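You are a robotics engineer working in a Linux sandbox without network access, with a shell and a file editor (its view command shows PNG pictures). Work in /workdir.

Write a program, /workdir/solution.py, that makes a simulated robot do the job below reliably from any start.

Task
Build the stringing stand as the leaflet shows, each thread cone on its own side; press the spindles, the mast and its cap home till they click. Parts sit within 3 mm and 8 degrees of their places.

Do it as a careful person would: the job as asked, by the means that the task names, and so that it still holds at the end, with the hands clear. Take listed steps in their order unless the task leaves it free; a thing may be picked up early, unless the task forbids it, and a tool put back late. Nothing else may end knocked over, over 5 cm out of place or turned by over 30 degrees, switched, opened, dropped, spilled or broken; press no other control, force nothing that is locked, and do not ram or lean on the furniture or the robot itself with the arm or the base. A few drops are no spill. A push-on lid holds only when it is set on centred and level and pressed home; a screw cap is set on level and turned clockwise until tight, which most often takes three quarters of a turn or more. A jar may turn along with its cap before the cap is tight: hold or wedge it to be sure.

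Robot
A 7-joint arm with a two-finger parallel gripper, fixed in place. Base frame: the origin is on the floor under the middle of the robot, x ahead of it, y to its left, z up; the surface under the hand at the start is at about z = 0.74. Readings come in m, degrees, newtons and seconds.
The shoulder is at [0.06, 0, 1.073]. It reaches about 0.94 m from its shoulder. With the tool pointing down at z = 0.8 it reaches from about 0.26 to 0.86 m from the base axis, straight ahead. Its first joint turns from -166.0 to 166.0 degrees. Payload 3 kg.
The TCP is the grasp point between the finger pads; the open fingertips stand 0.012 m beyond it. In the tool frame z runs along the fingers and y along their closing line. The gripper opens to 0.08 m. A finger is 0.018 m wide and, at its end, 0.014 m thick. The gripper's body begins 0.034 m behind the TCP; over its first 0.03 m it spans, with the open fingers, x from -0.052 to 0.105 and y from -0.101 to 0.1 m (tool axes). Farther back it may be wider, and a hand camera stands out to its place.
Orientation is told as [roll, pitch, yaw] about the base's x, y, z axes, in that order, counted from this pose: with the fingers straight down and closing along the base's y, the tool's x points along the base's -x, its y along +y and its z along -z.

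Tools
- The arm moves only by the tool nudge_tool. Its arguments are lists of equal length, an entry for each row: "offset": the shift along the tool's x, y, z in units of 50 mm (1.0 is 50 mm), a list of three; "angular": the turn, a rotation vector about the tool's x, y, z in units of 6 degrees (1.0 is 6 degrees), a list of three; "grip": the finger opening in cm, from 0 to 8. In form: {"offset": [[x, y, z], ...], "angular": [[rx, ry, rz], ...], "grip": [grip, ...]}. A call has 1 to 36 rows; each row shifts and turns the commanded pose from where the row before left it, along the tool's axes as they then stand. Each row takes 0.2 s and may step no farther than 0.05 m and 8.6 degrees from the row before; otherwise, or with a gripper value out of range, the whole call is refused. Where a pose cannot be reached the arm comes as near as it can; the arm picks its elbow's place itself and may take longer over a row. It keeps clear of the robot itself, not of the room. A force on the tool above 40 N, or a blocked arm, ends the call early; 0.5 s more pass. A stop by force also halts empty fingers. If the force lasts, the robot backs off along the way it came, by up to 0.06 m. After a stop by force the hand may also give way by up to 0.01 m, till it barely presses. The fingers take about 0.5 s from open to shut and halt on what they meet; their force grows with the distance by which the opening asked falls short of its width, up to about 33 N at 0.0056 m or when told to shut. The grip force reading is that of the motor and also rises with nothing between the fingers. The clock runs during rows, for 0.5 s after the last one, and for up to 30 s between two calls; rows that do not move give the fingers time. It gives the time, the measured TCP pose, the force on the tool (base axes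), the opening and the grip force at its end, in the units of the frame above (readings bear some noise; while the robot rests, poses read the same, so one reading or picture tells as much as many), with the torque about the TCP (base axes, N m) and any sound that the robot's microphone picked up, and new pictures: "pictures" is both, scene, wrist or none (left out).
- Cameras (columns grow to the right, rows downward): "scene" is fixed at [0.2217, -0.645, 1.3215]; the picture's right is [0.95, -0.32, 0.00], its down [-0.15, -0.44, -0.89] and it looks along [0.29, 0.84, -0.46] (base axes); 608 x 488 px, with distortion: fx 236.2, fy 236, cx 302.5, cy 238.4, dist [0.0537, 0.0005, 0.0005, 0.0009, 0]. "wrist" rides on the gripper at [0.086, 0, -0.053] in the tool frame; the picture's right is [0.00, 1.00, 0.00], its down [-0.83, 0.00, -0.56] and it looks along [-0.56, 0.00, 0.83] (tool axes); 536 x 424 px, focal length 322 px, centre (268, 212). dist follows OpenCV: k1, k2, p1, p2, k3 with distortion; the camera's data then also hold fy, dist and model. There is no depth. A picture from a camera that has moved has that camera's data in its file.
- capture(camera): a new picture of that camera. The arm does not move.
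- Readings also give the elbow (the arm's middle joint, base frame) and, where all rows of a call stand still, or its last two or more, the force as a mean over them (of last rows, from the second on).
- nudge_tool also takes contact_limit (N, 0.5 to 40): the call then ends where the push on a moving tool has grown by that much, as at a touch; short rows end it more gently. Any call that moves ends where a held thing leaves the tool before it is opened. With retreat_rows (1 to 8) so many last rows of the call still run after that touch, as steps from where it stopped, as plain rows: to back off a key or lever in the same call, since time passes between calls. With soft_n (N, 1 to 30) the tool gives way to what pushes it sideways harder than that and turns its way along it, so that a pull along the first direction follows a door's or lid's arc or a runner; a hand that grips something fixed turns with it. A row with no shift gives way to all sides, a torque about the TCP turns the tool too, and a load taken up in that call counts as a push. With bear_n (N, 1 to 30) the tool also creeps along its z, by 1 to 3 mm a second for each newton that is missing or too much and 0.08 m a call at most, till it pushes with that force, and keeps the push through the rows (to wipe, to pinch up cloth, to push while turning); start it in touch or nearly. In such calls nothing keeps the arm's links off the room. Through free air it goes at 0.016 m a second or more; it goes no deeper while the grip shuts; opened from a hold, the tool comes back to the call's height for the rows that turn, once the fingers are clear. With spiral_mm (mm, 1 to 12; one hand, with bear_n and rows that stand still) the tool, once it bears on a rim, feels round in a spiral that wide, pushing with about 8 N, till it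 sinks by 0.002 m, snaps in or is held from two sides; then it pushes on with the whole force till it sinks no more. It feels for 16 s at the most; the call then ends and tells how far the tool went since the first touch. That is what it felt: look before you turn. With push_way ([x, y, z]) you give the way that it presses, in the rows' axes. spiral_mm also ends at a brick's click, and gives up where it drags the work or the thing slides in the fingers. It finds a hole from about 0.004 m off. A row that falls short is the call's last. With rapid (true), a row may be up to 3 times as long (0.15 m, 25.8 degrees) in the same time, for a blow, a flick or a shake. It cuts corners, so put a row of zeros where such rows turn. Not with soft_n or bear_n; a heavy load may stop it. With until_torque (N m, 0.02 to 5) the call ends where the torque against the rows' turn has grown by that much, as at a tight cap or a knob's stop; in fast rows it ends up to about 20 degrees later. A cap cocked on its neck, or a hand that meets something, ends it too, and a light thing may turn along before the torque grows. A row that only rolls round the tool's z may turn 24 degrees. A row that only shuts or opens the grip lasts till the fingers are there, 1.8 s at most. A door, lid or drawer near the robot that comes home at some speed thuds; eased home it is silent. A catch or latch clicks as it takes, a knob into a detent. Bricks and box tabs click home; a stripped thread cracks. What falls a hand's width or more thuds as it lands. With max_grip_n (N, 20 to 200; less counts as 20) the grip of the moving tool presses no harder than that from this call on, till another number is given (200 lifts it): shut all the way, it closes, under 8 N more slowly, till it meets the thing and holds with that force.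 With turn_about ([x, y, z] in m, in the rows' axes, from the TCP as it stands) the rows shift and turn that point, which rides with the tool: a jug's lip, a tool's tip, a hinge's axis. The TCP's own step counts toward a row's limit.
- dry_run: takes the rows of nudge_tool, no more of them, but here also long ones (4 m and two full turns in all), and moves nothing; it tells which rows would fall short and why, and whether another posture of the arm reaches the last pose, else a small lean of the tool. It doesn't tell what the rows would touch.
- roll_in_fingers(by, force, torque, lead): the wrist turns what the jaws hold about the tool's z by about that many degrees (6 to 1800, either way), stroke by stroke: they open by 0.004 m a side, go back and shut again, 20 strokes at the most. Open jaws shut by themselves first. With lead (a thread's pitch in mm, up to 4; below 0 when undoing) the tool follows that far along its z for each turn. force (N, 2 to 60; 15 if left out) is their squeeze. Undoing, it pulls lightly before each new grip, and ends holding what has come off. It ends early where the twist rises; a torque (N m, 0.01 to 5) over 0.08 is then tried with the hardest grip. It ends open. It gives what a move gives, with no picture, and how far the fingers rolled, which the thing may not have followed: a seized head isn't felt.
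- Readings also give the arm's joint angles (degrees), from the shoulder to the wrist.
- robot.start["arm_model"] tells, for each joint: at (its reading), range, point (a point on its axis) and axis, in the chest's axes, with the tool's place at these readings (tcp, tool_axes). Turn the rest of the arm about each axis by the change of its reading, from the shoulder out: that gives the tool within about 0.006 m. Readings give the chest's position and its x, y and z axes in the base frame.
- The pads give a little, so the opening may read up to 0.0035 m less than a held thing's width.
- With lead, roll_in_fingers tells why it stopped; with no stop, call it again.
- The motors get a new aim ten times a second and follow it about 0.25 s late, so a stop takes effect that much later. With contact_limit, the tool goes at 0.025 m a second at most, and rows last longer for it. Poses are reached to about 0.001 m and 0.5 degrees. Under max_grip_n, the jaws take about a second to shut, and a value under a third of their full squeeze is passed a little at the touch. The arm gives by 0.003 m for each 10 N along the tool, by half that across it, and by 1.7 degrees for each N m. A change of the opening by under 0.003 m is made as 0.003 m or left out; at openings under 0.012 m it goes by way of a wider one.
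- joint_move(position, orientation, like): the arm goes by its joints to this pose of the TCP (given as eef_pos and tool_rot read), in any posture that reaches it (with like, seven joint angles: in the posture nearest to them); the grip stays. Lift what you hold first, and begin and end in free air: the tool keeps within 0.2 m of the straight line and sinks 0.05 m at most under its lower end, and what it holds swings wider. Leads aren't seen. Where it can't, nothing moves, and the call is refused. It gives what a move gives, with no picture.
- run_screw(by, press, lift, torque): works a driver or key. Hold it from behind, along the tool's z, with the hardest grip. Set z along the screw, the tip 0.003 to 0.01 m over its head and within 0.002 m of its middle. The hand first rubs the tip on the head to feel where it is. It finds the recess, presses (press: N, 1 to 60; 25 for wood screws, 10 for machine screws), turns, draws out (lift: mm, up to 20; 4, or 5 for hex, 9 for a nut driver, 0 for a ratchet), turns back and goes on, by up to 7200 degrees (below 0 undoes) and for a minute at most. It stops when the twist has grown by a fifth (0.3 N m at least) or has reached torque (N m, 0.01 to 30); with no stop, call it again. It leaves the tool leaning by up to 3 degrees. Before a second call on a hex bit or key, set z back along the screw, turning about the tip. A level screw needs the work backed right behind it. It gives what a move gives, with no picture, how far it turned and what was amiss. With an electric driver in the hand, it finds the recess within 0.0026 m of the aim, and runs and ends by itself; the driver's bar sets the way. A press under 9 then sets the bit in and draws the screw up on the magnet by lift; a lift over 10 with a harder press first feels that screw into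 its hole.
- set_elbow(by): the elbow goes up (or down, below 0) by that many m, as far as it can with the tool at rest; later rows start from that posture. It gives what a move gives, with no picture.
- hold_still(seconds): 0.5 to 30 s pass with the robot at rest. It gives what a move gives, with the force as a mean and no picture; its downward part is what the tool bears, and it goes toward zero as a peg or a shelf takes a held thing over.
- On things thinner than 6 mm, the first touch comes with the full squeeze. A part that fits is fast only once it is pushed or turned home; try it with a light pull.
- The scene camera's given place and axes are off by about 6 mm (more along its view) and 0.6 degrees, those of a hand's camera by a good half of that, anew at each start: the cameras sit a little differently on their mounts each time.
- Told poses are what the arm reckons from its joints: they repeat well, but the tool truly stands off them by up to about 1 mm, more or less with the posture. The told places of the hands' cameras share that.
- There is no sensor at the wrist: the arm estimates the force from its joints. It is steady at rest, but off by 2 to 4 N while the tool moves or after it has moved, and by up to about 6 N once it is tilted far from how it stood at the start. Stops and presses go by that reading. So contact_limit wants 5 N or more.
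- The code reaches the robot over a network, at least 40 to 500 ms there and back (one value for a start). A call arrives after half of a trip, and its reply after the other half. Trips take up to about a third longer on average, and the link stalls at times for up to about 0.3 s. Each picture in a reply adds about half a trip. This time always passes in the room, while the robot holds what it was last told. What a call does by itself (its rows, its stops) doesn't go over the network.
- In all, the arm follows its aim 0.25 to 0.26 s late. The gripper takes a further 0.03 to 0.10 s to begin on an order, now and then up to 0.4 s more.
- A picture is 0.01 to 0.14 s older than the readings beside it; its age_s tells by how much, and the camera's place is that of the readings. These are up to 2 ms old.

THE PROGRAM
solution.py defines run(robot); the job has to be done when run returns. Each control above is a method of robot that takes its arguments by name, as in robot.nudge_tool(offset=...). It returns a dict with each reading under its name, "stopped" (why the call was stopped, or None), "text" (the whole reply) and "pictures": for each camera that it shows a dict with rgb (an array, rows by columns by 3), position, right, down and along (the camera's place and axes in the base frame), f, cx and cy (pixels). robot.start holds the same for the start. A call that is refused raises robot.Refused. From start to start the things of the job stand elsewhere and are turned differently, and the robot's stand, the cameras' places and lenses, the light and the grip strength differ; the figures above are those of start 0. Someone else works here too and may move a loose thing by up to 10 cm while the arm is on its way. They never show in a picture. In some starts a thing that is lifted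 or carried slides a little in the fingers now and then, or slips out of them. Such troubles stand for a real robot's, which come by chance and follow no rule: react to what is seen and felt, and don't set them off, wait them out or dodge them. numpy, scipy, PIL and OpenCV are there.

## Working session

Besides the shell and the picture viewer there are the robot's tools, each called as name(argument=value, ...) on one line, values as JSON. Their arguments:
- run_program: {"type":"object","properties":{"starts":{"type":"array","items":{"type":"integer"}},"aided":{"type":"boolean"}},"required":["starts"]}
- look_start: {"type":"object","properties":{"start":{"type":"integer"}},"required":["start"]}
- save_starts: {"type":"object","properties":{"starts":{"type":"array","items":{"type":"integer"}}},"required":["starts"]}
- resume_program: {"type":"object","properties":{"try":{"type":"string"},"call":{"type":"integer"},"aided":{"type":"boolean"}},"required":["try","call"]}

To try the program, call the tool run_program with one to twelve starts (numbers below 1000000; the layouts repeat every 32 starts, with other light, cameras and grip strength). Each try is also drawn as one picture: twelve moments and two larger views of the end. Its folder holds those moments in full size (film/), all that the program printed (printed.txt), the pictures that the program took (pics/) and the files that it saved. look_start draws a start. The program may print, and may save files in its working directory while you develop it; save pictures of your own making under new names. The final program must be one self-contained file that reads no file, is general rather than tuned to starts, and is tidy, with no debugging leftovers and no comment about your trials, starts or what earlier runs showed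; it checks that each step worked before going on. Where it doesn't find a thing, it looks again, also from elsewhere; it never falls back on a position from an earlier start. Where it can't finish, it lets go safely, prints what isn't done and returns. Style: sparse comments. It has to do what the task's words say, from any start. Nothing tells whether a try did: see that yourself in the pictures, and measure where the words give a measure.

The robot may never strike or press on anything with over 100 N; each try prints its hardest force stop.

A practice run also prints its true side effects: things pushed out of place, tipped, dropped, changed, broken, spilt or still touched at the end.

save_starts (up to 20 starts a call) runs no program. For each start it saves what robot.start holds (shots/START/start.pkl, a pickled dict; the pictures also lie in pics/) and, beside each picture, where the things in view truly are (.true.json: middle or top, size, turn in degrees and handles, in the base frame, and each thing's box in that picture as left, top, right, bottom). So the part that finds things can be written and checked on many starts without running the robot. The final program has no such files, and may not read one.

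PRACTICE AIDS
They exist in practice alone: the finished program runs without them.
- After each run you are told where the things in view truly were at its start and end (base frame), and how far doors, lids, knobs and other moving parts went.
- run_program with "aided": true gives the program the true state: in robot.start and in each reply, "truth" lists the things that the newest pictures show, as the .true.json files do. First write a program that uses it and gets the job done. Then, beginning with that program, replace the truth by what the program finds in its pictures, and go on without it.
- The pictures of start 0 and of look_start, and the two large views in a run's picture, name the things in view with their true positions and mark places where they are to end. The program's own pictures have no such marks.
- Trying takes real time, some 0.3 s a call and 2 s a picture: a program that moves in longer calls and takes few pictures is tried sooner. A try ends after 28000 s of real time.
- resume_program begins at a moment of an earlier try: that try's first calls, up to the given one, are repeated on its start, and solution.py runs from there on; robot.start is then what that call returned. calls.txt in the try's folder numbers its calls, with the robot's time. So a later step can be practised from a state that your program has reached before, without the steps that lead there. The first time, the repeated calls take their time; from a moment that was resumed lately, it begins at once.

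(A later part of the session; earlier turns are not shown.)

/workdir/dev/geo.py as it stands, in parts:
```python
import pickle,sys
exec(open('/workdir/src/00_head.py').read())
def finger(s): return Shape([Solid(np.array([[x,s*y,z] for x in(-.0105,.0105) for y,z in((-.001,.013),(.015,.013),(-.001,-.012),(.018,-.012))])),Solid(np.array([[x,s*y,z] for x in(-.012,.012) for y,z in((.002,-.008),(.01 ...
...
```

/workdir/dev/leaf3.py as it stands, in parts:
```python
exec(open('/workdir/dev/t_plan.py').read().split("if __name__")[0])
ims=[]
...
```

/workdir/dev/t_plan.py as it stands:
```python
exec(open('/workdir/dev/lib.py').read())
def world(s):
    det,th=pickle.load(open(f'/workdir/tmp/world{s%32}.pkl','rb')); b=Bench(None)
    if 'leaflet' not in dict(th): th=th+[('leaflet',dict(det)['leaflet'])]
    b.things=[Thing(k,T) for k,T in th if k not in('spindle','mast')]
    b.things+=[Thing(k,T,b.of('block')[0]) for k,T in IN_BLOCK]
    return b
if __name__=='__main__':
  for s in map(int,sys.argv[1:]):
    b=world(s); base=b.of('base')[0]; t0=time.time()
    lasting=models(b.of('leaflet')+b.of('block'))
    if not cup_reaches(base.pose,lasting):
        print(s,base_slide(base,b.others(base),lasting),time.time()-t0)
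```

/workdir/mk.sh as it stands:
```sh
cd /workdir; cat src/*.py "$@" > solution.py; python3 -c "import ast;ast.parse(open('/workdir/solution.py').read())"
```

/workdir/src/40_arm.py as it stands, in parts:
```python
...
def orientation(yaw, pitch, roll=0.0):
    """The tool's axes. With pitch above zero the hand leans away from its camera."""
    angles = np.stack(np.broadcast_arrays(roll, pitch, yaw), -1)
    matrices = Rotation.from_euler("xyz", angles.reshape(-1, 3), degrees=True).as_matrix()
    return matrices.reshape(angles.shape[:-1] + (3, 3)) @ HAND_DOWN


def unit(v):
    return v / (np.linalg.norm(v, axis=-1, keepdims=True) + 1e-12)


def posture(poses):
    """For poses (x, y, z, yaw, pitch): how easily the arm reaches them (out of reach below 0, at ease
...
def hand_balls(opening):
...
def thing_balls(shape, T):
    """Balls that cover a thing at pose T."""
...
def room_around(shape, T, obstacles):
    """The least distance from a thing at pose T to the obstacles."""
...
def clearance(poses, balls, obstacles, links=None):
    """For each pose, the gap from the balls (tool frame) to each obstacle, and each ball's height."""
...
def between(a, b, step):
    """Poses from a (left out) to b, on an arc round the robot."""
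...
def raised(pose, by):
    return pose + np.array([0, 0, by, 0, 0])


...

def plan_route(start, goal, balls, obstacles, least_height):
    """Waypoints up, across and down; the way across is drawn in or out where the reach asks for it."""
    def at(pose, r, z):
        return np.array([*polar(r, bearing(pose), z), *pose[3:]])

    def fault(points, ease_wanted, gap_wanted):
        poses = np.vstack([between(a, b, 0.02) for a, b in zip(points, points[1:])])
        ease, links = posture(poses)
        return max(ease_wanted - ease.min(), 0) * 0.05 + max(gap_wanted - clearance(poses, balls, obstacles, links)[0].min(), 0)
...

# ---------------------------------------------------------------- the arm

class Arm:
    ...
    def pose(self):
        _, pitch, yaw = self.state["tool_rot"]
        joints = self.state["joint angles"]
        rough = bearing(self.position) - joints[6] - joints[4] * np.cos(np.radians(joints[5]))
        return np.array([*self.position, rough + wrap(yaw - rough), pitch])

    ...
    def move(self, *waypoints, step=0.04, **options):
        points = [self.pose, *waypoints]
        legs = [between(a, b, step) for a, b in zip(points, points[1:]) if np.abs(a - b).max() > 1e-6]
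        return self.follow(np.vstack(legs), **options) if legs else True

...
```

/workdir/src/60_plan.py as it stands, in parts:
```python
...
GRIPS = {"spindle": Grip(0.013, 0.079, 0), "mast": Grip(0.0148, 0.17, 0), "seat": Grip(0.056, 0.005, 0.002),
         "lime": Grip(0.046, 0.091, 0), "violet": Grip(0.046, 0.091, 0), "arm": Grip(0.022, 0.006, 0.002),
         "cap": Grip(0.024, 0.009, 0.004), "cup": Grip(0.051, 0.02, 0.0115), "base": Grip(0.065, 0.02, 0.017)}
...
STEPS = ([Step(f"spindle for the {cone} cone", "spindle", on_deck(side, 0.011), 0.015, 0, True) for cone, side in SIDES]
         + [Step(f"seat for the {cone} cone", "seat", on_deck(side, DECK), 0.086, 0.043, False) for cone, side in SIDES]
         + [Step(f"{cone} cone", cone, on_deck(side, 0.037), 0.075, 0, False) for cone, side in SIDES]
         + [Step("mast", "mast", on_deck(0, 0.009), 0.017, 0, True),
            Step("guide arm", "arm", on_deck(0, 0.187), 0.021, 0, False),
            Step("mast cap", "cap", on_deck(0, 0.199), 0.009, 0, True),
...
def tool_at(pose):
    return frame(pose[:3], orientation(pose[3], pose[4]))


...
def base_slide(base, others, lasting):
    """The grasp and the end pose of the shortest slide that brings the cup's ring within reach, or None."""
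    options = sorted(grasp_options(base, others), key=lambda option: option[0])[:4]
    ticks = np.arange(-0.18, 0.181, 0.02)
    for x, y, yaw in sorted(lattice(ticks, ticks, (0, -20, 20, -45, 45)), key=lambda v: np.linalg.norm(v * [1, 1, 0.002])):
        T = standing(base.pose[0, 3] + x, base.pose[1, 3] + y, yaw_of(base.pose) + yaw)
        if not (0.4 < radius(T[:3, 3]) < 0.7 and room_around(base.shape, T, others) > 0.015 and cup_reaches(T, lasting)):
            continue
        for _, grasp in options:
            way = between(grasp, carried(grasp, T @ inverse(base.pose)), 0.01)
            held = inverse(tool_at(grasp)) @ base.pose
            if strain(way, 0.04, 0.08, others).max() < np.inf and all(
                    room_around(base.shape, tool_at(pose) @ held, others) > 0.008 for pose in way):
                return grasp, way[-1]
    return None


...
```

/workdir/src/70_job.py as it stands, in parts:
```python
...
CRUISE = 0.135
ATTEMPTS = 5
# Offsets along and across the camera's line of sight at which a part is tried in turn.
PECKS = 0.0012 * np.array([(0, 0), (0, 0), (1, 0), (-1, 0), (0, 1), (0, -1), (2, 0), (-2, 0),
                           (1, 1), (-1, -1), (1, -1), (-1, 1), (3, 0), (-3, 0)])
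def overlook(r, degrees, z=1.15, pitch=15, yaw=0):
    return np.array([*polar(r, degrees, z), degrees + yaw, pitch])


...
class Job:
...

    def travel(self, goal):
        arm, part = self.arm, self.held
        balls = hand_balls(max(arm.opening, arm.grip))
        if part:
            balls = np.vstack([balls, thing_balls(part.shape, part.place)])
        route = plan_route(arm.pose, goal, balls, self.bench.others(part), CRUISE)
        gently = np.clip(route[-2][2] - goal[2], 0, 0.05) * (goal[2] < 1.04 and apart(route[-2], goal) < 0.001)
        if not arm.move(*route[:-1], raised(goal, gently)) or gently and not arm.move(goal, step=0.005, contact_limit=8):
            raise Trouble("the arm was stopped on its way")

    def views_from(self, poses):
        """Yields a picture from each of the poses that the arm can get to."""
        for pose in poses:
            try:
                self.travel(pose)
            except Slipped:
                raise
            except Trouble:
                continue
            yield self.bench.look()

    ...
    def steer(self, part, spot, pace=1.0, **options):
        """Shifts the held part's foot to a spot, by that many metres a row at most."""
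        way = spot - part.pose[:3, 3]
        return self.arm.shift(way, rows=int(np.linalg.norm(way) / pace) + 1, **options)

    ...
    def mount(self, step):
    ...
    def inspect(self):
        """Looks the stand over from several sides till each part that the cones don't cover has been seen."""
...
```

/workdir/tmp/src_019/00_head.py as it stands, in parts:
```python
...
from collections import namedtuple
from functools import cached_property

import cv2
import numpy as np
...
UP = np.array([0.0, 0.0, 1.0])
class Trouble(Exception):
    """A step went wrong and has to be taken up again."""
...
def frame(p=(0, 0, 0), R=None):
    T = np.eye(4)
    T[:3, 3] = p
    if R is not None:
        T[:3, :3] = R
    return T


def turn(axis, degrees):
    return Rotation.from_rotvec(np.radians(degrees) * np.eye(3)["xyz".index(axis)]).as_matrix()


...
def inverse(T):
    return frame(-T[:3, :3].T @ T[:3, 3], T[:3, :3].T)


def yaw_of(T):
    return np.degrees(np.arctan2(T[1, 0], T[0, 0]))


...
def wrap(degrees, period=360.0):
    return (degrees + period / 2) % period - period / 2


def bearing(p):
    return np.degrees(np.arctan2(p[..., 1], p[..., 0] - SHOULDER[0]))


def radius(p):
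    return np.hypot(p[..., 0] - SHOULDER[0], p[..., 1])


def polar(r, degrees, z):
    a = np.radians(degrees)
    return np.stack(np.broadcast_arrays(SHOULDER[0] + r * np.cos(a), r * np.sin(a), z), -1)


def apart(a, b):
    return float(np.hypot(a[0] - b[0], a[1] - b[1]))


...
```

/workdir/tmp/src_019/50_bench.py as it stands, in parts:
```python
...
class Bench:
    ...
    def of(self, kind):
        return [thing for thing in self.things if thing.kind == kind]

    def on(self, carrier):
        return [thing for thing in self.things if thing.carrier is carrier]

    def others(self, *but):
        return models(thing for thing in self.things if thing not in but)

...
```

```bash
cd /workdir && python3 - <<'EOF'
def sub(path, old, new, count=1):
    s = open(path).read()
    assert old in s, (path, old)
    open(path, 'w').write(s.replace(old, new, count))
p='src/40_arm.py'
s=open(p).read()
a,b=s.index('def plan_route('),s.index('# ---------------------------------------------------------------- the arm')
s=s[:a]+'''def margins(points, balls, obstacles):
    """The least ease and the least gap on the way through these poses."""
    poses = np.vstack([between(a, b, 0.015) for a, b in zip(points, points[1:])])
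    ease, links = posture(poses)
    return ease.min(), clearance(poses, balls, obstacles, links)[0].min()


def plan_route(start, goal, balls, obstacles, least_height):
    """Waypoints up, across and down; the way across is drawn in or out where the reach asks for it."""
    def at(pose, r, z):
        return np.array([*polar(r, bearing(pose), z), *pose[3:]])

    def wanted(*poses):
        ease, gap = np.min([margins([pose, pose], balls, obstacles) for pose in poses], 0)
        return min(ease - 0.05, 0.5), min(gap - 0.001, 0.025)

    def fault(points, ease_wanted, gap_wanted):
        ease, gap = margins(points, balls, obstacles)
        return 2 * max(ease_wanted - ease, 0) + max(gap_wanted - gap, 0) / max(gap_wanted, 0.003)

    def exits(pose, z):
        """Ways from a pose to that height, with their faults: straight up, aslant, or first the way the hand leans."""
        own, z, aims = radius(pose), max(z, pose[2]), wanted(pose)
        aside = pose + np.array([*unit(-orientation(*pose[3:])[:2, 2]) * 0.03, 0.02, 0, 0])
        ways = []
        for r in [own] + [r for r in (0.8, 0.72, 0.64, 0.56, 0.48) if abs(r - own) > 0.03]:
            tries = [[at(pose, own, level), at(pose, r, z)] for level in (z, (z + pose[2]) / 2, pose[2])]
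            tries.append([aside, at(aside, r + radius(aside) - own, z)])
            ways.append(min(((fault([pose, *way], *aims) + 0.015 * i, abs(r - own), way) for i, way in enumerate(tries)),
                            key=lambda way: way[0]))
        return ways

    ends = np.array([start, goal])
    lowest = max(ends[:, 2].min(), (ends[:, 2] + least_height - clearance(ends, balls, [])[1].min(1)).max())
    aims = wanted(start, goal)
    best = (0.8, None)
    for z in lowest + np.arange(0, 0.3, 0.04):
        downs = exits(goal, z)
        pairs = [(up[0] + down[0], up[1] + down[1], up[2], down[2]) for up in exits(start, z) for down in downs]
        for wrong, _, up, down in sorted(pairs, key=lambda pair: 2.5 * pair[0] + pair[1]):
            if wrong < best[0]:
                wrong += fault([up[1], down[1]], aims[0], 0.02 if min(radius(up[1]), radius(down[1])) > 0 else 0)
            if wrong < best[0]:
                best = (wrong, [*up, *down[::-1], goal])
            if wrong < 0.1:
                return best[1]
    if best[1] is None:
        raise Trouble("no clear way for the arm")
    return best[1]


'''.replace("aims[0], 0.02 if min(radius(up[1]), radius(down[1])) > 0 else 0)","ease, min(gap + 0.01, 0.025))").replace("aims = wanted(start, goal)","ease, gap = wanted(start, goal)")+s[b:]
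open(p,'w').write(s)

p='src/70_job.py'
s=open(p).read()
a,b=s.index('    def travel(self, goal):'),s.index('    def views_from(')
s=s[:a]+'''    def travel(self, goal):
        """Goes briskly through free air, and by feel where it is tight or the hand comes down on something."""
        arm, part = self.arm, self.held
        balls, obstacles = hand_balls(max(arm.opening, arm.grip)), self.bench.others(part)
        if part:
            balls = np.vstack([balls, thing_balls(part.shape, part.place)])
        route = [arm.pose, *plan_route(arm.pose, goal, balls, obstacles, CRUISE)]
        low = goal[2] < 1.04 and apart(route[-2], goal) < 0.04
        if low:
            route.insert(-1, goal + (route[-2] - goal) * 0.05 / max(np.linalg.norm(route[-2][:3] - goal[:3]), 0.05))
        legs = [(margins([a, b], balls, obstacles)[1] < 0.008 or low and b is goal, b) for a, b in zip(route, route[1:])]
        for by_feel, group in groupby(legs, key=lambda leg: leg[0]):
            if not arm.move(*[pose for _, pose in group], **(BY_FEEL if by_feel else {})):
                raise Trouble("the arm was stopped on its way")

'''+s[b:]
s=s.replace("ATTEMPTS = 5\n","ATTEMPTS = 5\nBY_FEEL = {\"step\": 0.005, \"contact_limit\": 8}\n")
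open(p,'w').write(s)
sub('src/00_head.py','from functools import cached_property\n','from functools import cached_property\nfrom itertools import groupby\n')
sub('src/60_plan.py','''        if not (0.4 < radius(T[:3, 3]) < 0.7 and room_around''','''        # The grip holds against the twist only while the base also slides along.
        if abs(yaw) > 300 * np.hypot(x, y) or not 0.4 < radius(T[:3, 3]) < 0.7:
            continue
        if not (room_around''')
sub('src/60_plan.py','(0, -20, 20, -45, 45)','(0, -10, 10, -20, 20, -35, 35)')
EOF
cat > dev/sim.py <<'EOF'
"""Kinematic run of the whole job on the true layouts; reports the least model gaps."""
exec(open('/workdir/dev/t_plan.py').read().split("if __name__")[0])
class SimArm(Arm):
    def __init__(s,pose): s.p=pose; s.grip=.08; s.w=.08; s.sounds='snap'; s.least_opening=0; s.job=None; s.t=0
    position=property(lambda s:s.p[:3].copy()); pose=property(lambda s:s.p.copy()); opening=property(lambda s:s.w)
    tool=frame=property(lambda s:tool_at(s.p))
    def follow(s,poses,**o):
        s.job.note(poses,o); s.p=poses[-1].copy(); s.t+=.2*len(poses)+.7; s.w=s.grip if s.grip else s.w; return True
    def shift(s,by,rows=1,**o): s.p[:3]+=by; return True
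    def set_grip(s,w):
        s.grip=w; s.w=w or GRIPS[s.job.cur.kind].width
class SimJob(Job):
    def __init__(s,b):
        base=b.of('base')[0]; s.arm=SimArm(overlook(.5,bearing(base.middle))); s.arm.job=s; s.bench=b; b.arm=s.arm
        s.mounted={}; s.faults={st.name:'' for st in STEPS}; s.notes=[]; s.cur=None; s.in_travel=False; s.tag=''
        b.look=lambda:None; b.fit_near=lambda v,t:(1,t.pose); b.fit_held=lambda v,t:1; b.check=lambda v,t:True
    def note(s,poses,o):
        if not s.in_travel: return
        part=s.held; balls=hand_balls(max(s.arm.opening,s.arm.grip))
        if part: balls=np.vstack([balls,thing_balls(part.shape,part.place)])
        pts=[s.arm.pose,*poses]; e,g=margins(pts,balls,s.bench.others(part))
        if g<(.003 if o else .008) or e<0.02: s.notes.append(f"{s.tag}:{'slow' if o else 'fast'} g{g*1e3:.0f} e{e:.2f}")
    def travel(s,goal):
        s.in_travel=True
        try: Job.travel(s,goal)
        finally: s.in_travel=False
    def take_hold(s,part,grasp): s.cur=part; s.tag=part.kind; Job.take_hold(s,part,grasp)
    def put_down(s,part,spots=None): s.notes.append('relay-'+part.kind); Job.put_down(s,part,spots)
    def sight(s,part,step): return s.base.pose@step.place
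    def insert(s,part,step):
        s.steer(part,(s.base.pose@step.place)[:3,3]+UP*step.drop)
        if step.kind=='cup':
            e,g=margins([s.arm.pose,raised(s.arm.pose,.04)],hand_balls(.063),s.bench.others(part)); s.notes.append(f'[cup p{s.arm.p[4]:.0f} g{g*1e3:.0f} e{e:.2f}]')
    def press(s): return True
    def shows(s,v,p): return True
def play(s,shake=None):
    b=world(s); j=SimJob(b); t0=time.time(); B=j.base.pose
    try:
        for st in STEPS:
            if shake: shake(j,st)
            j.mount(st)
        j.inspect()
    except Trouble as e: j.notes.append(f'FAIL {st.name}: {e}')
    d=inverse(B)@j.base.pose
    if np.abs(d-np.eye(4)).max()>.001: j.notes.append(f'slid {np.linalg.norm(d[:3,3])*100:.0f}cm {yaw_of(d):.0f}')
    return j,time.time()-t0
if __name__=='__main__':
    for s in map(int,sys.argv[1:]):
        j,t=play(s); print(s,f'{t:.0f}s',*j.notes,flush=True)
EOF
export OMP_NUM_THREADS=1 OPENBLAS_NUM_THREADS=1
(python3 dev/sim.py $(seq 0 15) > tmp/st0.txt 2>&1 &  python3 dev/sim.py $(seq 16 31) > tmp/st1.txt 2>&1; wait); cat tmp/st0.txt tmp/st1.txt
```

```text
0 34s [cup p-25 g12 e1.26]
1 33s [cup p50 g12 e2.08]
2 31s [cup p-15 g9 e0.47]
3 30s [cup p-20 g11 e0.50]
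4 27s [cup p-15 g9 e0.43]
5 35s [cup p-25 g12 e0.86]
6 34s relay-arm [cup p-20 g12 e0.43]
7 34s relay-cap [cup p-20 g11 e0.50]
8 32s [cup p-20 g11 e0.45]
9 34s [cup p-30 g12 e0.65]
10 35s [cup p-25 g12 e0.55]
11 29s [cup p50 g12 e0.66]
12 27s [cup p50 g12 e0.53]
13 29s [cup p-20 g11 e0.25]
14 33s [cup p50 g12 e2.13]
15 33s [cup p-15 g9 e0.44]
16 37s [cup p-25 g12 e0.71]
17 30s [cup p-20 g12 e0.50]
18 30s [cup p50 g12 e0.60]
19 31s [cup p50 g13 e1.58]
20 29s [cup p-25 g12 e0.49]
21 33s [cup p-15 g9 e0.43]
22 41s relay-arm [cup p-25 g12 e0.43] slid 6cm -10
23 30s [cup p-20 g12 e0.45]
24 33s [cup p-20 g11 e0.52]
25 35s [cup p-15 g9 e0.56]
26 33s [cup p-15 g9 e0.57]
27 30s [cup p-15 g9 e0.46]
28 26s [cup p50 g12 e2.19]
29 28s [cup p50 g11 e1.78]
30 34s [cup p-25 g12 e0.53]
31 41s [cup p-25 g11 e0.32] slid 7cm -10
```

```bash
cd /workdir && cat > dev/sim_shake.py <<'EOF'
exec(open('/workdir/dev/sim.py').read().split("if __name__=='__main__':\n    for s in map")[0])
for seed in map(int,sys.argv[1:]):
    rng=np.random.default_rng(seed)
    def shake(j,st):
        if rng.random()>.6: return
        parts=[t for t in j.bench.of(st.kind) if t.carrier is not j.base]
        t=parts[rng.integers(len(parts))]; t=t.carrier or t
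        if t.kind=='block' and rng.random()>.3: return
        for _ in range(50):
            a=rng.uniform(0,6.283); d=rng.uniform(.05,.1)
            T=frame((d*np.cos(a),d*np.sin(a),0))@t.pose@frame(R=turn('z',rng.uniform(-10,10)))
            if .27<radius(T[:3,3])<max(.86,radius(t.middle)) and room_around(t.shape,T,j.bench.others(t,*j.bench.on(t)))>.01:
                t.place=T; j.last=f'{t.kind} r{radius(T[:3,3]):.2f} y{wrap(yaw_of(T)-bearing(T[:3,3]),180):.0f} room{room_around(t.shape,T,j.bench.others(t,*j.bench.on(t)))*1e3:.0f}'; return
    j,t=play(seed%32,shake)
    notes=[n for n in j.notes if not n.startswith('[cup')]
    if notes: print(seed,*notes,j.last if 'FAIL' in ''.join(notes) else '',flush=True)
EOF
export OMP_NUM_THREADS=1 OPENBLAS_NUM_THREADS=1
(python3 dev/sim_shake.py $(seq 0 31) > tmp/st0.txt 2>&1 &  python3 dev/sim_shake.py $(seq 32 63) > tmp/st1.txt 2>&1; wait) > /dev/null 2>&1 &
sleep 1; sh mk.sh dev/wrap.py
```

```text
(no output)
```

run_program(starts=[64,65,66,67,68,69,70,71,72,73,86,95])

```text
start 64: the program ran to its end; ended at 496 s after 264 calls; force stops 0; side effects: none; picture: runs/022_start64/film.png
truly, at the start (base frame, m): stringing stand base middle [0.532, 0.428, 0.753], turned 35.0 degrees; cone seat middle [0.422, 0.239, 0.751], turned -130.0 degrees; lime thread cone middle [0.418, 0.554, 0.798], turned 134.0 degrees; cone seat middle [0.268, 0.363, 0.751], turned 162.0 degrees; violet thread cone middle [0.468, 0.678, 0.798], turned 0.0 degrees; thread guide arm middle [0.699, 0.092, 0.746], turned -65.0 degrees; small bead cup middle [0.217, 0.615, 0.753], turned 33.0 degrees; cone spindle middle [0.681, 0.312, 0.803], turned -27.0 degrees; cone spindle middle [0.73, 0.288, 0.803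], turned -27.0 degrees; square mast middle [0.779, 0.263, 0.85], turned -27.0 degrees; mast cap middle [0.607, 0.248, 0.75], turned -69.0 degrees
truly, at the end (base frame, m): stringing stand base middle [0.532, 0.428, 0.753], turned 35.0 degrees; lime thread cone middle [0.463, 0.406, 0.835], turned 122.0 degrees; cone seat middle [0.463, 0.404, 0.777], turned 150.0 degrees; violet thread cone middle [0.58, 0.484, 0.835], turned -88.0 degrees; thread guide arm middle [0.521, 0.444, 0.932], turned 35.0 degrees; small bead cup middle [0.551, 0.399, 0.761], turned 2.0 degrees; square mast middle [0.521, 0.444, 0.849], turned -145.0 degrees; mast cap middle [0.521, 0.444, 0.948], turned -37.0 degrees; stringing stand leaflet middle [0.826, 0.493, 0.873], turned -46.0 degrees; spindle block middle [0.73, 0.288, 0.754], turned -27.0 degrees
#73 take_hold: it is not where it was
The stand is built.
264 calls 62 pics 1016s cpu 139s

start 65: the program ran to its end; ended at 523 s after 266 calls; force stops 0; side effects: none; picture: runs/022_start65/film.png
truly, at the start (base frame, m): stringing stand base middle [0.413, 0.42, 0.753], turned 87.0 degrees; cone seat middle [0.512, 0.608, 0.751], turned 144.0 degrees; lime thread cone middle [0.467, 0.799, 0.798], turned -106.0 degrees; cone seat middle [0.233, 0.618, 0.751], turned -130.0 degrees; violet thread cone middle [0.36, 0.67, 0.798], turned -1.0 degrees; thread guide arm middle [0.513, 0.185, 0.746], turned -79.0 degrees; small bead cup middle [0.076, 0.707, 0.753], turned 139.0 degrees; cone spindle middle [0.678, 0.361, 0.803], turned -48.0 degrees; cone spindle middle [0.714, 0.321, 0.803], turned -48.0 degrees; square mast middle [0.751, 0.28, 0.85], turned -48.0 degrees; mast cap middle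 [0.584, 0.489, 0.75], turned -127.0 degrees; spindle block middle [0.714, 0.321, 0.754], turned -48.0 degrees
truly, at the end (base frame, m): stringing stand base middle [0.413, 0.42, 0.753], turned 87.0 degrees; lime thread cone middle [0.389, 0.352, 0.835], turned 94.0 degrees; violet thread cone middle [0.398, 0.492, 0.835], turned -59.0 degrees; thread guide arm middle [0.393, 0.422, 0.932], turned -94.0 degrees; small bead cup middle [0.448, 0.418, 0.761], turned -35.0 degrees; square mast middle [0.393, 0.421, 0.849], turned -94.0 degrees; mast cap middle [0.393, 0.421, 0.948], turned -117.0 degrees
The stand is built.
266 calls 61 pics 983s cpu 131s

start 66: the program ran to its end; ended at 525 s after 249 calls; force stops 0; side effects: none; picture: runs/022_start66/film.png
truly, at the start (base frame, m): stringing stand base middle [0.631, -0.009, 0.753], turned -92.0 degrees; cone seat middle [0.659, 0.476, 0.751], turned -166.0 degrees; lime thread cone middle [0.763, 0.261, 0.798], turned 159.0 degrees; cone seat middle [0.781, 0.09, 0.751], turned 177.0 degrees; violet thread cone middle [0.471, -0.049, 0.798], turned -13.0 degrees; thread guide arm middle [0.442, -0.296, 0.746], turned 154.0 degrees; small bead cup middle [0.63, 0.298, 0.753], turned 137.0 degrees; cone spindle middle [0.679, -0.213, 0.803], turned -99.0 degrees; cone spindle middle [0.671, -0.267, 0.803], turned -99.0 degrees; square mast middle [0.663, -0.322, 0.85], turned -99.0 degrees; mast cap middle [0.525, 0.184, 0.75], turned -110.0 degrees; spindle block middle [0.671, -0.267, 0.754], turned -99.0 degrees
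truly, at the end (base frame, m): stringing stand base middle [0.631, -0.009, 0.753], turned -92.0 degrees; cone seat middle [0.654, 0.06, 0.777], turned 81.0 degrees; lime thread cone middle [0.655, 0.06, 0.835], turned 78.0 degrees; cone seat middle [0.649, -0.08, 0.777], turned -138.0 degrees; violet thread cone middle [0.649, -0.08, 0.835], turned 16.0 degrees; thread guide arm middle [0.651, -0.01, 0.932], turned -92.0 degrees; small bead cup middle [0.597, -0.008, 0.761], turned 36.0 degrees; square mast middle [0.651, -0.01, 0.849], turned -92.0 degrees; mast cap middle [0.651, -0.01, 0.948], turned -85.0 degrees
The stand is built.
249 calls 59 pics 965s cpu 130s

start 67: the program ran to its end; ended at 219 s after 44 calls; force stops 0; side effects: none; picture: runs/022_start67/film.png
truly, at the start (base frame, m): stringing stand base middle [0.554, 0.399, 0.753], turned -42.0 degrees; cone seat middle [0.294, 0.455, 0.751], turned 134.0 degrees; lime thread cone middle [0.499, 0.662, 0.798], turned 48.0 degrees; cone seat middle [0.398, 0.326, 0.751], turned 26.0 degrees; violet thread cone middle [0.407, 0.529, 0.798], turned -50.0 degrees; thread guide arm middle [0.49, 0.18, 0.746], turned -104.0 degrees; small bead cup middle [0.447, 0.741, 0.753], turned -14.0 degrees; cone spindle middle [0.716, 0.316, 0.803], turned -35.0 degrees; cone spindle middle [0.761, 0.284, 0.803], turned -35.0 degrees; square mast middle [0.805, 0.253, 0.85], turned -35.0 degrees; mast cap middle [0.348, 0.401, 0.75], turned 92.0 degrees; spindle block middle [0.761, 0.284, 0.754], turned -35.0 degrees
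truly, at the end (base frame, m): stringing stand base middle [0.554, 0.399, 0.753], turned -42.0 degrees; cone seat middle [0.294, 0.455, 0.751], turned 134.0 degrees; lime thread cone middle [0.499, 0.662, 0.798], turned 48.0 degrees; cone seat middle [0.398, 0.326, 0.751], turned 26.0 degrees; violet thread cone middle [0.407, 0.529, 0.798], turned -50.0 degrees; thread guide arm middle [0.49, 0.18, 0.746], turned -104.0 degrees; small bead cup middle [0.447, 0.741, 0.753], turned -14.0 degrees; cone spindle middle [0.565, 0.462, 0.772], turned -91.0 degrees; cone spindle middle [0.76, 0.284, 0.803], turned -35.0 degrees; square mast middle [0.805, 0.253, 0.85], turned -35.0 degrees; mast cap middle [0.348, 0.401, 0.75], turned 92.0 degrees
#24 travel: it slipped in the fingers
#37 fetch: the hand can't get at it
#40 fetch: the hand can't get at it
#42 fetch: the hand can't get at it
#44 fetch: the hand can't get at it
Stopped: the hand can't get at it
Not done: spindle for the lime cone (the hand can't get at it)
Not done: spindle for the violet cone (not begun)
Not done: seat for the lime cone (not begun)
Not done: seat for the violet cone (not begun)
Not done: lime cone (not begun)
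Not done: violet cone (not begun)
Not done: mast (not begun)
Not done: guide arm (not begun)
Not done: mast cap (not begun)
Not done: bead cup (not begun)
44 calls 18 pics 817s cpu 161s

start 68: the program ran to its end; ended at 593 s after 303 calls; force stops 0; side effects: none; picture: runs/022_start68/film.png
truly, at the start (base frame, m): stringing stand base middle [0.605, 0.004, 0.753], turned -85.0 degrees; cone seat middle [0.517, 0.176, 0.751], turned -15.0 degrees; lime thread cone middle [0.701, 0.188, 0.798], turned 26.0 degrees; cone seat middle [0.768, 0.438, 0.751], turned -54.0 degrees; violet thread cone middle [0.483, 0.32, 0.798], turned 99.0 degrees; thread guide arm middle [0.476, -0.014, 0.746], turned 107.0 degrees; small bead cup middle [0.534, 0.438, 0.753], turned 44.0 degrees; cone spindle middle [0.581, -0.222, 0.803], turned -107.0 degrees; cone spindle middle [0.565, -0.275, 0.803], turned -107.0 degrees; square mast middle [0.548, -0.327, 0.85], turned -107.0 degrees; mast cap middle [0.679, -0.272, 0.75], turned -156.0 degrees
truly, at the end (base frame, m): stringing stand base middle [0.605, 0.004, 0.753], turned -85.0 degrees; cone seat middle [0.618, 0.075, 0.777], turned -65.0 degrees; lime thread cone middle [0.619, 0.076, 0.835], turned 17.0 degrees; thread guide arm middle [0.563, 0.005, 0.761], turned -84.0 degrees; small bead cup middle [0.534, 0.438, 0.753], turned 44.0 degrees
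#147 travel: it slipped in the fingers
#205 travel: it slipped in the fingers
#230 review: the arm is not to be seen
#255 review: the arm is not to be seen
#279 review: the arm is not to be seen
#303 review: the arm is not to be seen
Stopped: the arm is not to be seen
Not done: guide arm (the arm is not to be seen)
Not done: mast cap (not begun)
Not done: bead cup (not begun)
303 calls 96 pics 1070s cpu 160s

start 69: the program ran to its end; ended at 565 s after 257 calls; force stops 0; side effects: none; picture: runs/022_start69/film.png
truly, at the start (base frame, m): stringing stand base middle [0.667, -0.155, 0.753], turned 84.0 degrees; cone seat middle [0.439, -0.192, 0.751], turned 85.0 degrees; lime thread cone middle [0.637, 0.275, 0.798], turned -29.0 degrees; cone seat middle [0.532, 0.025, 0.751], turned -81.0 degrees; violet thread cone middle [0.76, 0.159, 0.798], turned -113.0 degrees; thread guide arm middle [0.573, -0.37, 0.746], turned 168.0 degrees; small bead cup middle [0.538, 0.15, 0.753], turned 149.0 degrees; cone spindle middle [0.727, -0.33, 0.803], turned -94.0 degrees; cone spindle middle [0.724, -0.385, 0.803], turned -94.0 degrees; square mast middle [0.72, -0.44, 0.85], turned -94.0 degrees; mast cap middle [0.553, -0.072, 0.75], turned -175.0 degrees
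truly, at the end (base frame, m): stringing stand base middle [0.667, -0.155, 0.753], turned 84.0 degrees; cone seat middle [0.639, -0.222, 0.777], turned 80.0 degrees; lime thread cone middle [0.64, -0.222, 0.835], turned -75.0 degrees; cone seat middle [0.655, -0.083, 0.777], turned -32.0 degrees; violet thread cone middle [0.656, -0.082, 0.835], turned -152.0 degrees; thread guide arm middle [0.647, -0.153, 0.932], turned -97.0 degrees; small bead cup middle [0.702, -0.159, 0.761], turned -140.0 degrees; square mast middle [0.647, -0.152, 0.849], turned 173.0 degrees; mast cap middle [0.647, -0.152, 0.948], turned 143.0 degrees
The stand is built.
257 calls 58 pics 1013s cpu 136s

start 70: the program ran to its end; ended at 1004 s after 582 calls; force stops 0; side effects: none; picture: runs/022_start70/film.png
truly, at the start (base frame, m): stringing stand base middle [0.533, 0.406, 0.753], turned -49.0 degrees; cone seat middle [0.425, 0.724, 0.751], turned 169.0 degrees; lime thread cone middle [0.244, 0.604, 0.798], turned 154.0 degrees; cone seat middle [0.384, 0.629, 0.751], turned -28.0 degrees; violet thread cone middle [0.627, 0.5, 0.798], turned -1.0 degrees; thread guide arm middle [0.787, 0.41, 0.746], turned -31.0 degrees; small bead cup middle [0.361, 0.265, 0.753], turned 49.0 degrees; cone spindle middle [0.744, 0.289, 0.803], turned -47.0 degrees; cone spindle middle [0.781, 0.249, 0.803], turned -47.0 degrees; square mast middle [0.818, 0.208, 0.85], turned -47.0 degrees; mast cap middle [0.524, 0.244, 0.75], turned -26.0 degrees
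truly, at the end (base frame, m): stringing stand base middle [0.533, 0.406, 0.753], turned -49.0 degrees; cone seat middle [0.594, 0.367, 0.777], turned 17.0 degrees; lime thread cone middle [0.502, 0.473, 0.835], turned 122.0 degrees; cone seat middle [0.502, 0.472, 0.777], turned -46.0 degrees; violet thread cone middle [0.594, 0.368, 0.835], turned -74.0 degrees; thread guide arm middle [0.548, 0.42, 0.932], turned -49.0 degrees; small bead cup middle [0.361, 0.265, 0.753], turned 49.0 degrees; square mast middle [0.548, 0.419, 0.849], turned -139.0 degrees; mast cap middle [0.558, 0.176, 0.749], turned -128.0 degrees; spindle block middle [0.781, 0.249, 0.754], turned -47.0 degrees
#172 take_hold: it is not where it was
#259 sight: the base is not where it was
#290 travel: it slipped in the fingers
#378 insert: it doesn't go in
#479 insert: it doesn't go in
#572 insert: it doesn't go in
#575 travel: it slipped in the fingers
Stopped: it slipped in the fingers
Not done: mast cap (it slipped in the fingers)
Not done: bead cup (not begun)
582 calls 128 pics 1490s cpu 201s

start 71: the program ran to its end; ended at 532 s after 270 calls; force stops 0; side effects: none; picture: runs/022_start71/film.png
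truly, at the start (base frame, m): stringing stand base middle [0.58, 0.368, 0.753], turned -45.0 degrees; cone seat middle [0.526, 0.207, 0.751], turned -126.0 degrees; lime thread cone middle [0.336, 0.395, 0.798], turned -8.0 degrees; cone seat middle [0.392, 0.305, 0.751], turned -118.0 degrees; violet thread cone middle [0.359, 0.538, 0.798], turned -134.0 degrees; thread guide arm middle [0.648, 0.156, 0.746], turned -114.0 degrees; small bead cup middle [0.199, 0.569, 0.753], turned 86.0 degrees; cone spindle middle [0.796, 0.272, 0.803], turned -17.0 degrees; cone spindle middle [0.849, 0.256, 0.803], turned -17.0 degrees; square mast middle [0.901, 0.24, 0.85], turned -17.0 degrees; mast cap middle [0.669, 0.517, 0.75], turned -4.0 degrees
truly, at the end (base frame, m): stringing stand base middle [0.58, 0.368, 0.753], turned -45.0 degrees; lime thread cone middle [0.545, 0.432, 0.835], turned -21.0 degrees; violet thread cone middle [0.643, 0.331, 0.835], turned 171.0 degrees; thread guide arm middle [0.594, 0.382, 0.932], turned -45.0 degrees; small bead cup middle [0.556, 0.343, 0.761], turned -21.0 degrees; square mast middle [0.594, 0.382, 0.849], turned -45.0 degrees; mast cap middle [0.594, 0.382, 0.948], turned -62.0 degrees
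The stand is built.
270 calls 61 pics 1000s cpu 134s

start 72: the program ran to its end; ended at 508 s after 250 calls; force stops 0; side effects: none; picture: runs/022_start72/film.png
truly, at the start (base frame, m): stringing stand base middle [0.651, -0.092, 0.753], turned -102.0 degrees; cone seat middle [0.727, 0.095, 0.751], turned 26.0 degrees; lime thread cone middle [0.63, 0.173, 0.798], turned -178.0 degrees; cone seat middle [0.699, 0.314, 0.751], turned -41.0 degrees; violet thread cone middle [0.429, 0.061, 0.798], turned 0.0 degrees; thread guide arm middle [0.431, -0.108, 0.746], turned -54.0 degrees; small bead cup middle [0.48, 0.269, 0.753], turned -180.0 degrees; cone spindle middle [0.733, -0.278, 0.803], turned -86.0 degrees; cone spindle middle [0.737, -0.333, 0.803], turned -86.0 degrees; square mast middle [0.741, -0.388, 0.85], turned -86.0 degrees; mast cap middle [0.53, -0.047, 0.75], turned 12.0 degrees
truly, at the end (base frame, m): stringing stand base middle [0.652, -0.092, 0.753], turned -102.0 degrees; cone seat middle [0.656, -0.164, 0.777], turned 26.0 degrees; lime thread cone middle [0.688, -0.027, 0.835], turned 163.0 degrees; cone seat middle [0.687, -0.028, 0.777], turned -117.0 degrees; violet thread cone middle [0.656, -0.164, 0.835], turned -1.0 degrees; thread guide arm middle [0.671, -0.096, 0.932], turned 78.0 degrees; small bead cup middle [0.618, -0.084, 0.761], turned 41.0 degrees; square mast middle [0.671, -0.096, 0.849], turned 167.0 degrees; mast cap middle [0.671, -0.096, 0.948], turned 68.0 degrees
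#177 take_hold: it is not where it was
The stand is built.
250 calls 60 pics 991s cpu 132s

start 73: the program ran to its end; ended at 525 s after 257 calls; force stops 0; side effects: none; picture: runs/022_start73/film.png
truly, at the start (base frame, m): stringing stand base middle [0.687, 0.204, 0.753], turned 68.0 degrees; cone seat middle [0.495, 0.136, 0.751], turned 148.0 degrees; lime thread cone middle [0.648, 0.418, 0.798], turned -88.0 degrees; cone seat middle [0.701, 0.569, 0.751], turned -47.0 degrees; violet thread cone middle [0.503, 0.372, 0.798], turned -79.0 degrees; thread guide arm middle [0.52, -0.042, 0.746], turned -52.0 degrees; small bead cup middle [0.514, 0.515, 0.753], turned -24.0 degrees; cone spindle middle [0.679, -0.057, 0.803], turned -89.0 degrees; cone spindle middle [0.68, -0.112, 0.803], turned -89.0 degrees; square mast middle [0.681, -0.167, 0.85], turned -89.0 degrees; mast cap middle [0.813, -0.089, 0.75], turned 23.0 degrees
truly, at the end (base frame, m): stringing stand base middle [0.687, 0.204, 0.753], turned 68.0 degrees; lime thread cone middle [0.643, 0.148, 0.835], turned -139.0 degrees; violet thread cone middle [0.694, 0.278, 0.835], turned -84.0 degrees; thread guide arm middle [0.668, 0.211, 0.932], turned 68.0 degrees; small bead cup middle [0.719, 0.191, 0.761], turned 15.0 degrees; square mast middle [0.668, 0.212, 0.849], turned -22.0 degrees; mast cap middle [0.668, 0.212, 0.948], turned 175.0 degrees; stringing stand leaflet middle [0.944, 0.172, 0.873], turned -99.0 degrees
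The stand is built.
257 calls 59 pics 957s cpu 124s

start 86: the program ran to its end; ended at 1208 s after 523 calls; force stops 0; side effects: none; picture: runs/022_start86/film.png
truly, at the start (base frame, m): stringing stand base middle [0.438, -0.057, 0.753], turned -82.0 degrees; cone seat middle [0.59, 0.162, 0.751], turned 124.0 degrees; lime thread cone middle [0.622, 0.039, 0.798], turned 66.0 degrees; cone seat middle [0.407, 0.147, 0.751], turned 141.0 degrees; violet thread cone middle [0.785, 0.221, 0.798], turned 111.0 degrees; thread guide arm middle [0.56, -0.187, 0.746], turned -91.0 degrees; small bead cup middle [0.686, 0.263, 0.753], turned -77.0 degrees; cone spindle middle [0.659, -0.1, 0.803], turned -76.0 degrees; cone spindle middle [0.672, -0.153, 0.803], turned -76.0 degrees; square mast middle [0.685, -0.207, 0.85], turned -76.0 degrees; mast cap middle [0.619, -0.351, 0.75], turned -142.0 degrees
truly, at the end (base frame, m): stringing stand base middle [0.456, -0.101, 0.753], turned -90.0 degrees; cone seat middle [0.476, -0.031, 0.777], turned 96.0 degrees; lime thread cone middle [0.476, -0.032, 0.835], turned 54.0 degrees; cone seat middle [0.475, -0.171, 0.777], turned 89.0 degrees; violet thread cone middle [0.475, -0.171, 0.835], turned -18.0 degrees; thread guide arm middle [0.476, -0.101, 0.932], turned 90.0 degrees; small bead cup middle [0.643, 0.141, 0.753], turned -88.0 degrees; square mast middle [0.476, -0.101, 0.849], turned -91.0 degrees; mast cap middle [0.476, -0.101, 0.948], turned -21.0 degrees; spindle block middle [0.672, -0.153, 0.754], turned -76.0 degrees; stringing stand leaflet middle [0.929, -0.089, 0.873], turned -84.0 degrees
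#61 sight: the base is not where it was
#165 travel: it slipped in the fingers
#246 pick: it slipped in the fingers
#338 fetch: the hand can't get at it
#384 fetch: the hand can't get at it
#430 fetch: the hand can't get at it
#476 fetch: the hand can't get at it
#522 fetch: the hand can't get at it
Stopped: the hand can't get at it
Not done: bead cup (the hand can't get at it)
523 calls 112 pics 1501s cpu 246s

start 95: the program ran to its end; ended at 1040 s after 501 calls; force stops 0; side effects: none; picture: runs/022_start95/film.png
truly, at the start (base frame, m): stringing stand base middle [0.651, 0.46, 0.753], turned 110.0 degrees; cone seat middle [0.385, 0.443, 0.751], turned -19.0 degrees; lime thread cone middle [0.504, 0.755, 0.798], turned -98.0 degrees; cone seat middle [0.32, 0.617, 0.751], turned -20.0 degrees; violet thread cone middle [0.471, 0.556, 0.798], turned 141.0 degrees; thread guide arm middle [0.542, 0.236, 0.746], turned -29.0 degrees; small bead cup middle [0.398, 0.691, 0.753], turned 108.0 degrees; cone spindle middle [0.747, 0.281, 0.803], turned -11.0 degrees; cone spindle middle [0.801, 0.271, 0.803], turned -11.0 degrees; square mast middle [0.855, 0.26, 0.85], turned -11.0 degrees; mast cap middle [0.721, 0.175, 0.75], turned 2.0 degrees
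truly, at the end (base frame, m): stringing stand base middle [0.592, 0.423, 0.753], turned 110.0 degrees; cone seat middle [0.55, 0.482, 0.777], turned 20.0 degrees; lime thread cone middle [0.597, 0.349, 0.835], turned 109.0 degrees; cone seat middle [0.597, 0.35, 0.777], turned -48.0 degrees; violet thread cone middle [0.55, 0.483, 0.835], turned 85.0 degrees; thread guide arm middle [0.573, 0.416, 0.932], turned 110.0 degrees; small bead cup middle [0.356, 0.567, 0.753], turned 29.0 degrees; square mast middle [0.573, 0.416, 0.849], turned -70.0 degrees; mast cap middle [0.573, 0.416, 0.948], turned 75.0 degrees
#165 travel: it slipped in the fingers
#171 take_hold: it is not where it was
#316 fetch: the hand can't get at it
#362 fetch: the hand can't get at it
#408 fetch: the hand can't get at it
#454 fetch: the hand can't get at it
#500 fetch: the hand can't get at it
Stopped: the hand can't get at it
Not done: bead cup (the hand can't get at it)
501 calls 108 pics 1423s cpu 241s
```

```bash
cd /workdir && cat tmp/st0.txt tmp/st1.txt; for s in 67 68 70 86 95; do echo "== $s"; grep -B4 "Trouble.*slipped" runs/022_start$s/log.txt | grep -v Trouble | cut -c1-150 | sed 's/^ *//'; done
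```

```text
6 relay-arm 
7 relay-cap 
38 relay-arm 
39 relay-cap 
43 FAIL guide arm: the hand can't get at it violet r0.62 y-14 room177
== 67
< spindle[0.7150 0.3153 0.7824 y-35.2 t0.0]
> line_up spindle[0.7150 0.3153 0.7824 y-35.2 t0.0] spindle for the lime cone
> travel (0.5156 0.4597 0.8746 y27.3 p14.9)
#24 t100.6 x15 [0.5151, 0.4602, 0.9244] [0.2, 14.9, 27.2] F[1.2, 0.2, -0.7] w0.0 j3=-0.1 j5=4.8 stopped in row 15: the held thing left the too
== 68
< violet[0.4830 0.3198 0.7703 y-0.0 t0.0]
> line_up violet[0.4830 0.3198 0.7703 y-0.0 t0.0] violet cone
> travel (0.6312 -0.0645 0.9731 y-18.4 p15.1)
#147 t305.6 x22 [0.6597, 0.1692, 0.9723] [0.2, 15.1, 18.9] F[0.0, 0.3, -0.5] w0.0 j3=-14.9 j5=6.1 stopped in row 11: the held thing left the t
--
< arm[0.4758 -0.0144 0.7698 y107.2 t0.1]
> line_up arm[0.4758 -0.0144 0.7698 y107.2 t0.1] guide arm
> travel (0.6245 0.0058 0.9935 y95.7 p14.9)
#205 t406.3 x32 [0.5997, 0.0056, 0.9939] [0.1, 15.0, 95.6] F[-0.2, -1.5, -0.6] w0.0 j3=-17.8 j5=-17.8 stopped in row 32: the held thing left t
== 70
< cap[0.5242 0.2451 0.7695 y-0.0 t0.0]
> line_up cap[0.5242 0.2451 0.7695 y-0.0 t0.0] mast cap
> travel (0.5471 0.4204 0.9968 y130.8 p15.1)
#290 t573.8 x22 [0.5013, 0.3808, 0.997] [-0.1, 15.0, 130.6] F[0.7, 1.6, -0.9] w0.0 j3=-2.6 j5=-17.7 stopped in row 20: the held thing left the
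--
> put_down cap[0.5484 0.4176 1.0052 y106.4 t0.4]
fit_held view574 cap[0.5484 0.4176 1.0052 y106.4 t0.4] -> 0.5316 s0.53
> travel (0.6346 0.1731 0.7869 y34.8 p7.7)
#575 t976.9 x17 [0.5977, 0.1737, 0.9025] [-0.2, 7.6, 39.2] F[1.5, 2.5, 1.3] w0.0 j3=-8.3 j5=-0.2 stopped in row 13: the held thing left the to
== 86
< lime[0.6231 0.0386 0.7690 y-0.0 t0.1]
> line_up lime[0.6231 0.0386 0.7690 y-0.0 t0.1] lime cone
> travel (0.4760 -0.0312 0.9734 y13.7 p15.0)
#165 t383.6 x9 [0.6128, 0.0334, 0.9733] [-0.2, 15.0, 21.2] F[1.5, 0.0, 1.4] w0.0 j3=2.4 j5=-5.4 stopped in row 5: the held thing left the tool
--
#243 t531.4 x8 [0.4953, -0.4137, 0.7581] [0.1, 15.0, -43.8] F[-1.0, -1.3, 0.1] w0.0437 j3=-13.9 j5=13.2 
#244 t532.4 x1 [0.4961, -0.4144, 0.7566] [0.1, 15.0, -43.8] F[-1.1, -1.0, -0.3] w0.0437 j3=-13.9 j5=13.3 
#245 t533.8 x2 [0.4963, -0.4141, 0.7566] [0.1, 14.9, -43.8] F[-0.9, -1.6, -0.5] w0.0216 j3=-13.8 j5=13.3 
#246 t535.7 x4 [0.4968, -0.4138, 0.786] [0.1, 14.9, -43.7] F[1.3, 0.9, -0.7] w0.0 j3=-14.6 j5=12.5 stopped in row 4: the held thing left the t
== 95
< violet[0.4707 0.5546 0.7690 y-0.0 t0.0]
> line_up violet[0.4707 0.5546 0.7690 y-0.0 t0.0] violet cone
> travel (0.5480 0.4815 0.9734 y68.6 p15.1)
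#165 t338.4 x7 [0.4704, 0.5543, 0.9479] [-0.4, 14.9, 83.5] F[-1.7, 1.6, -2.8] w0.0 j3=21.9 j5=-21.6 stopped in row 4: the held thing left the 
```

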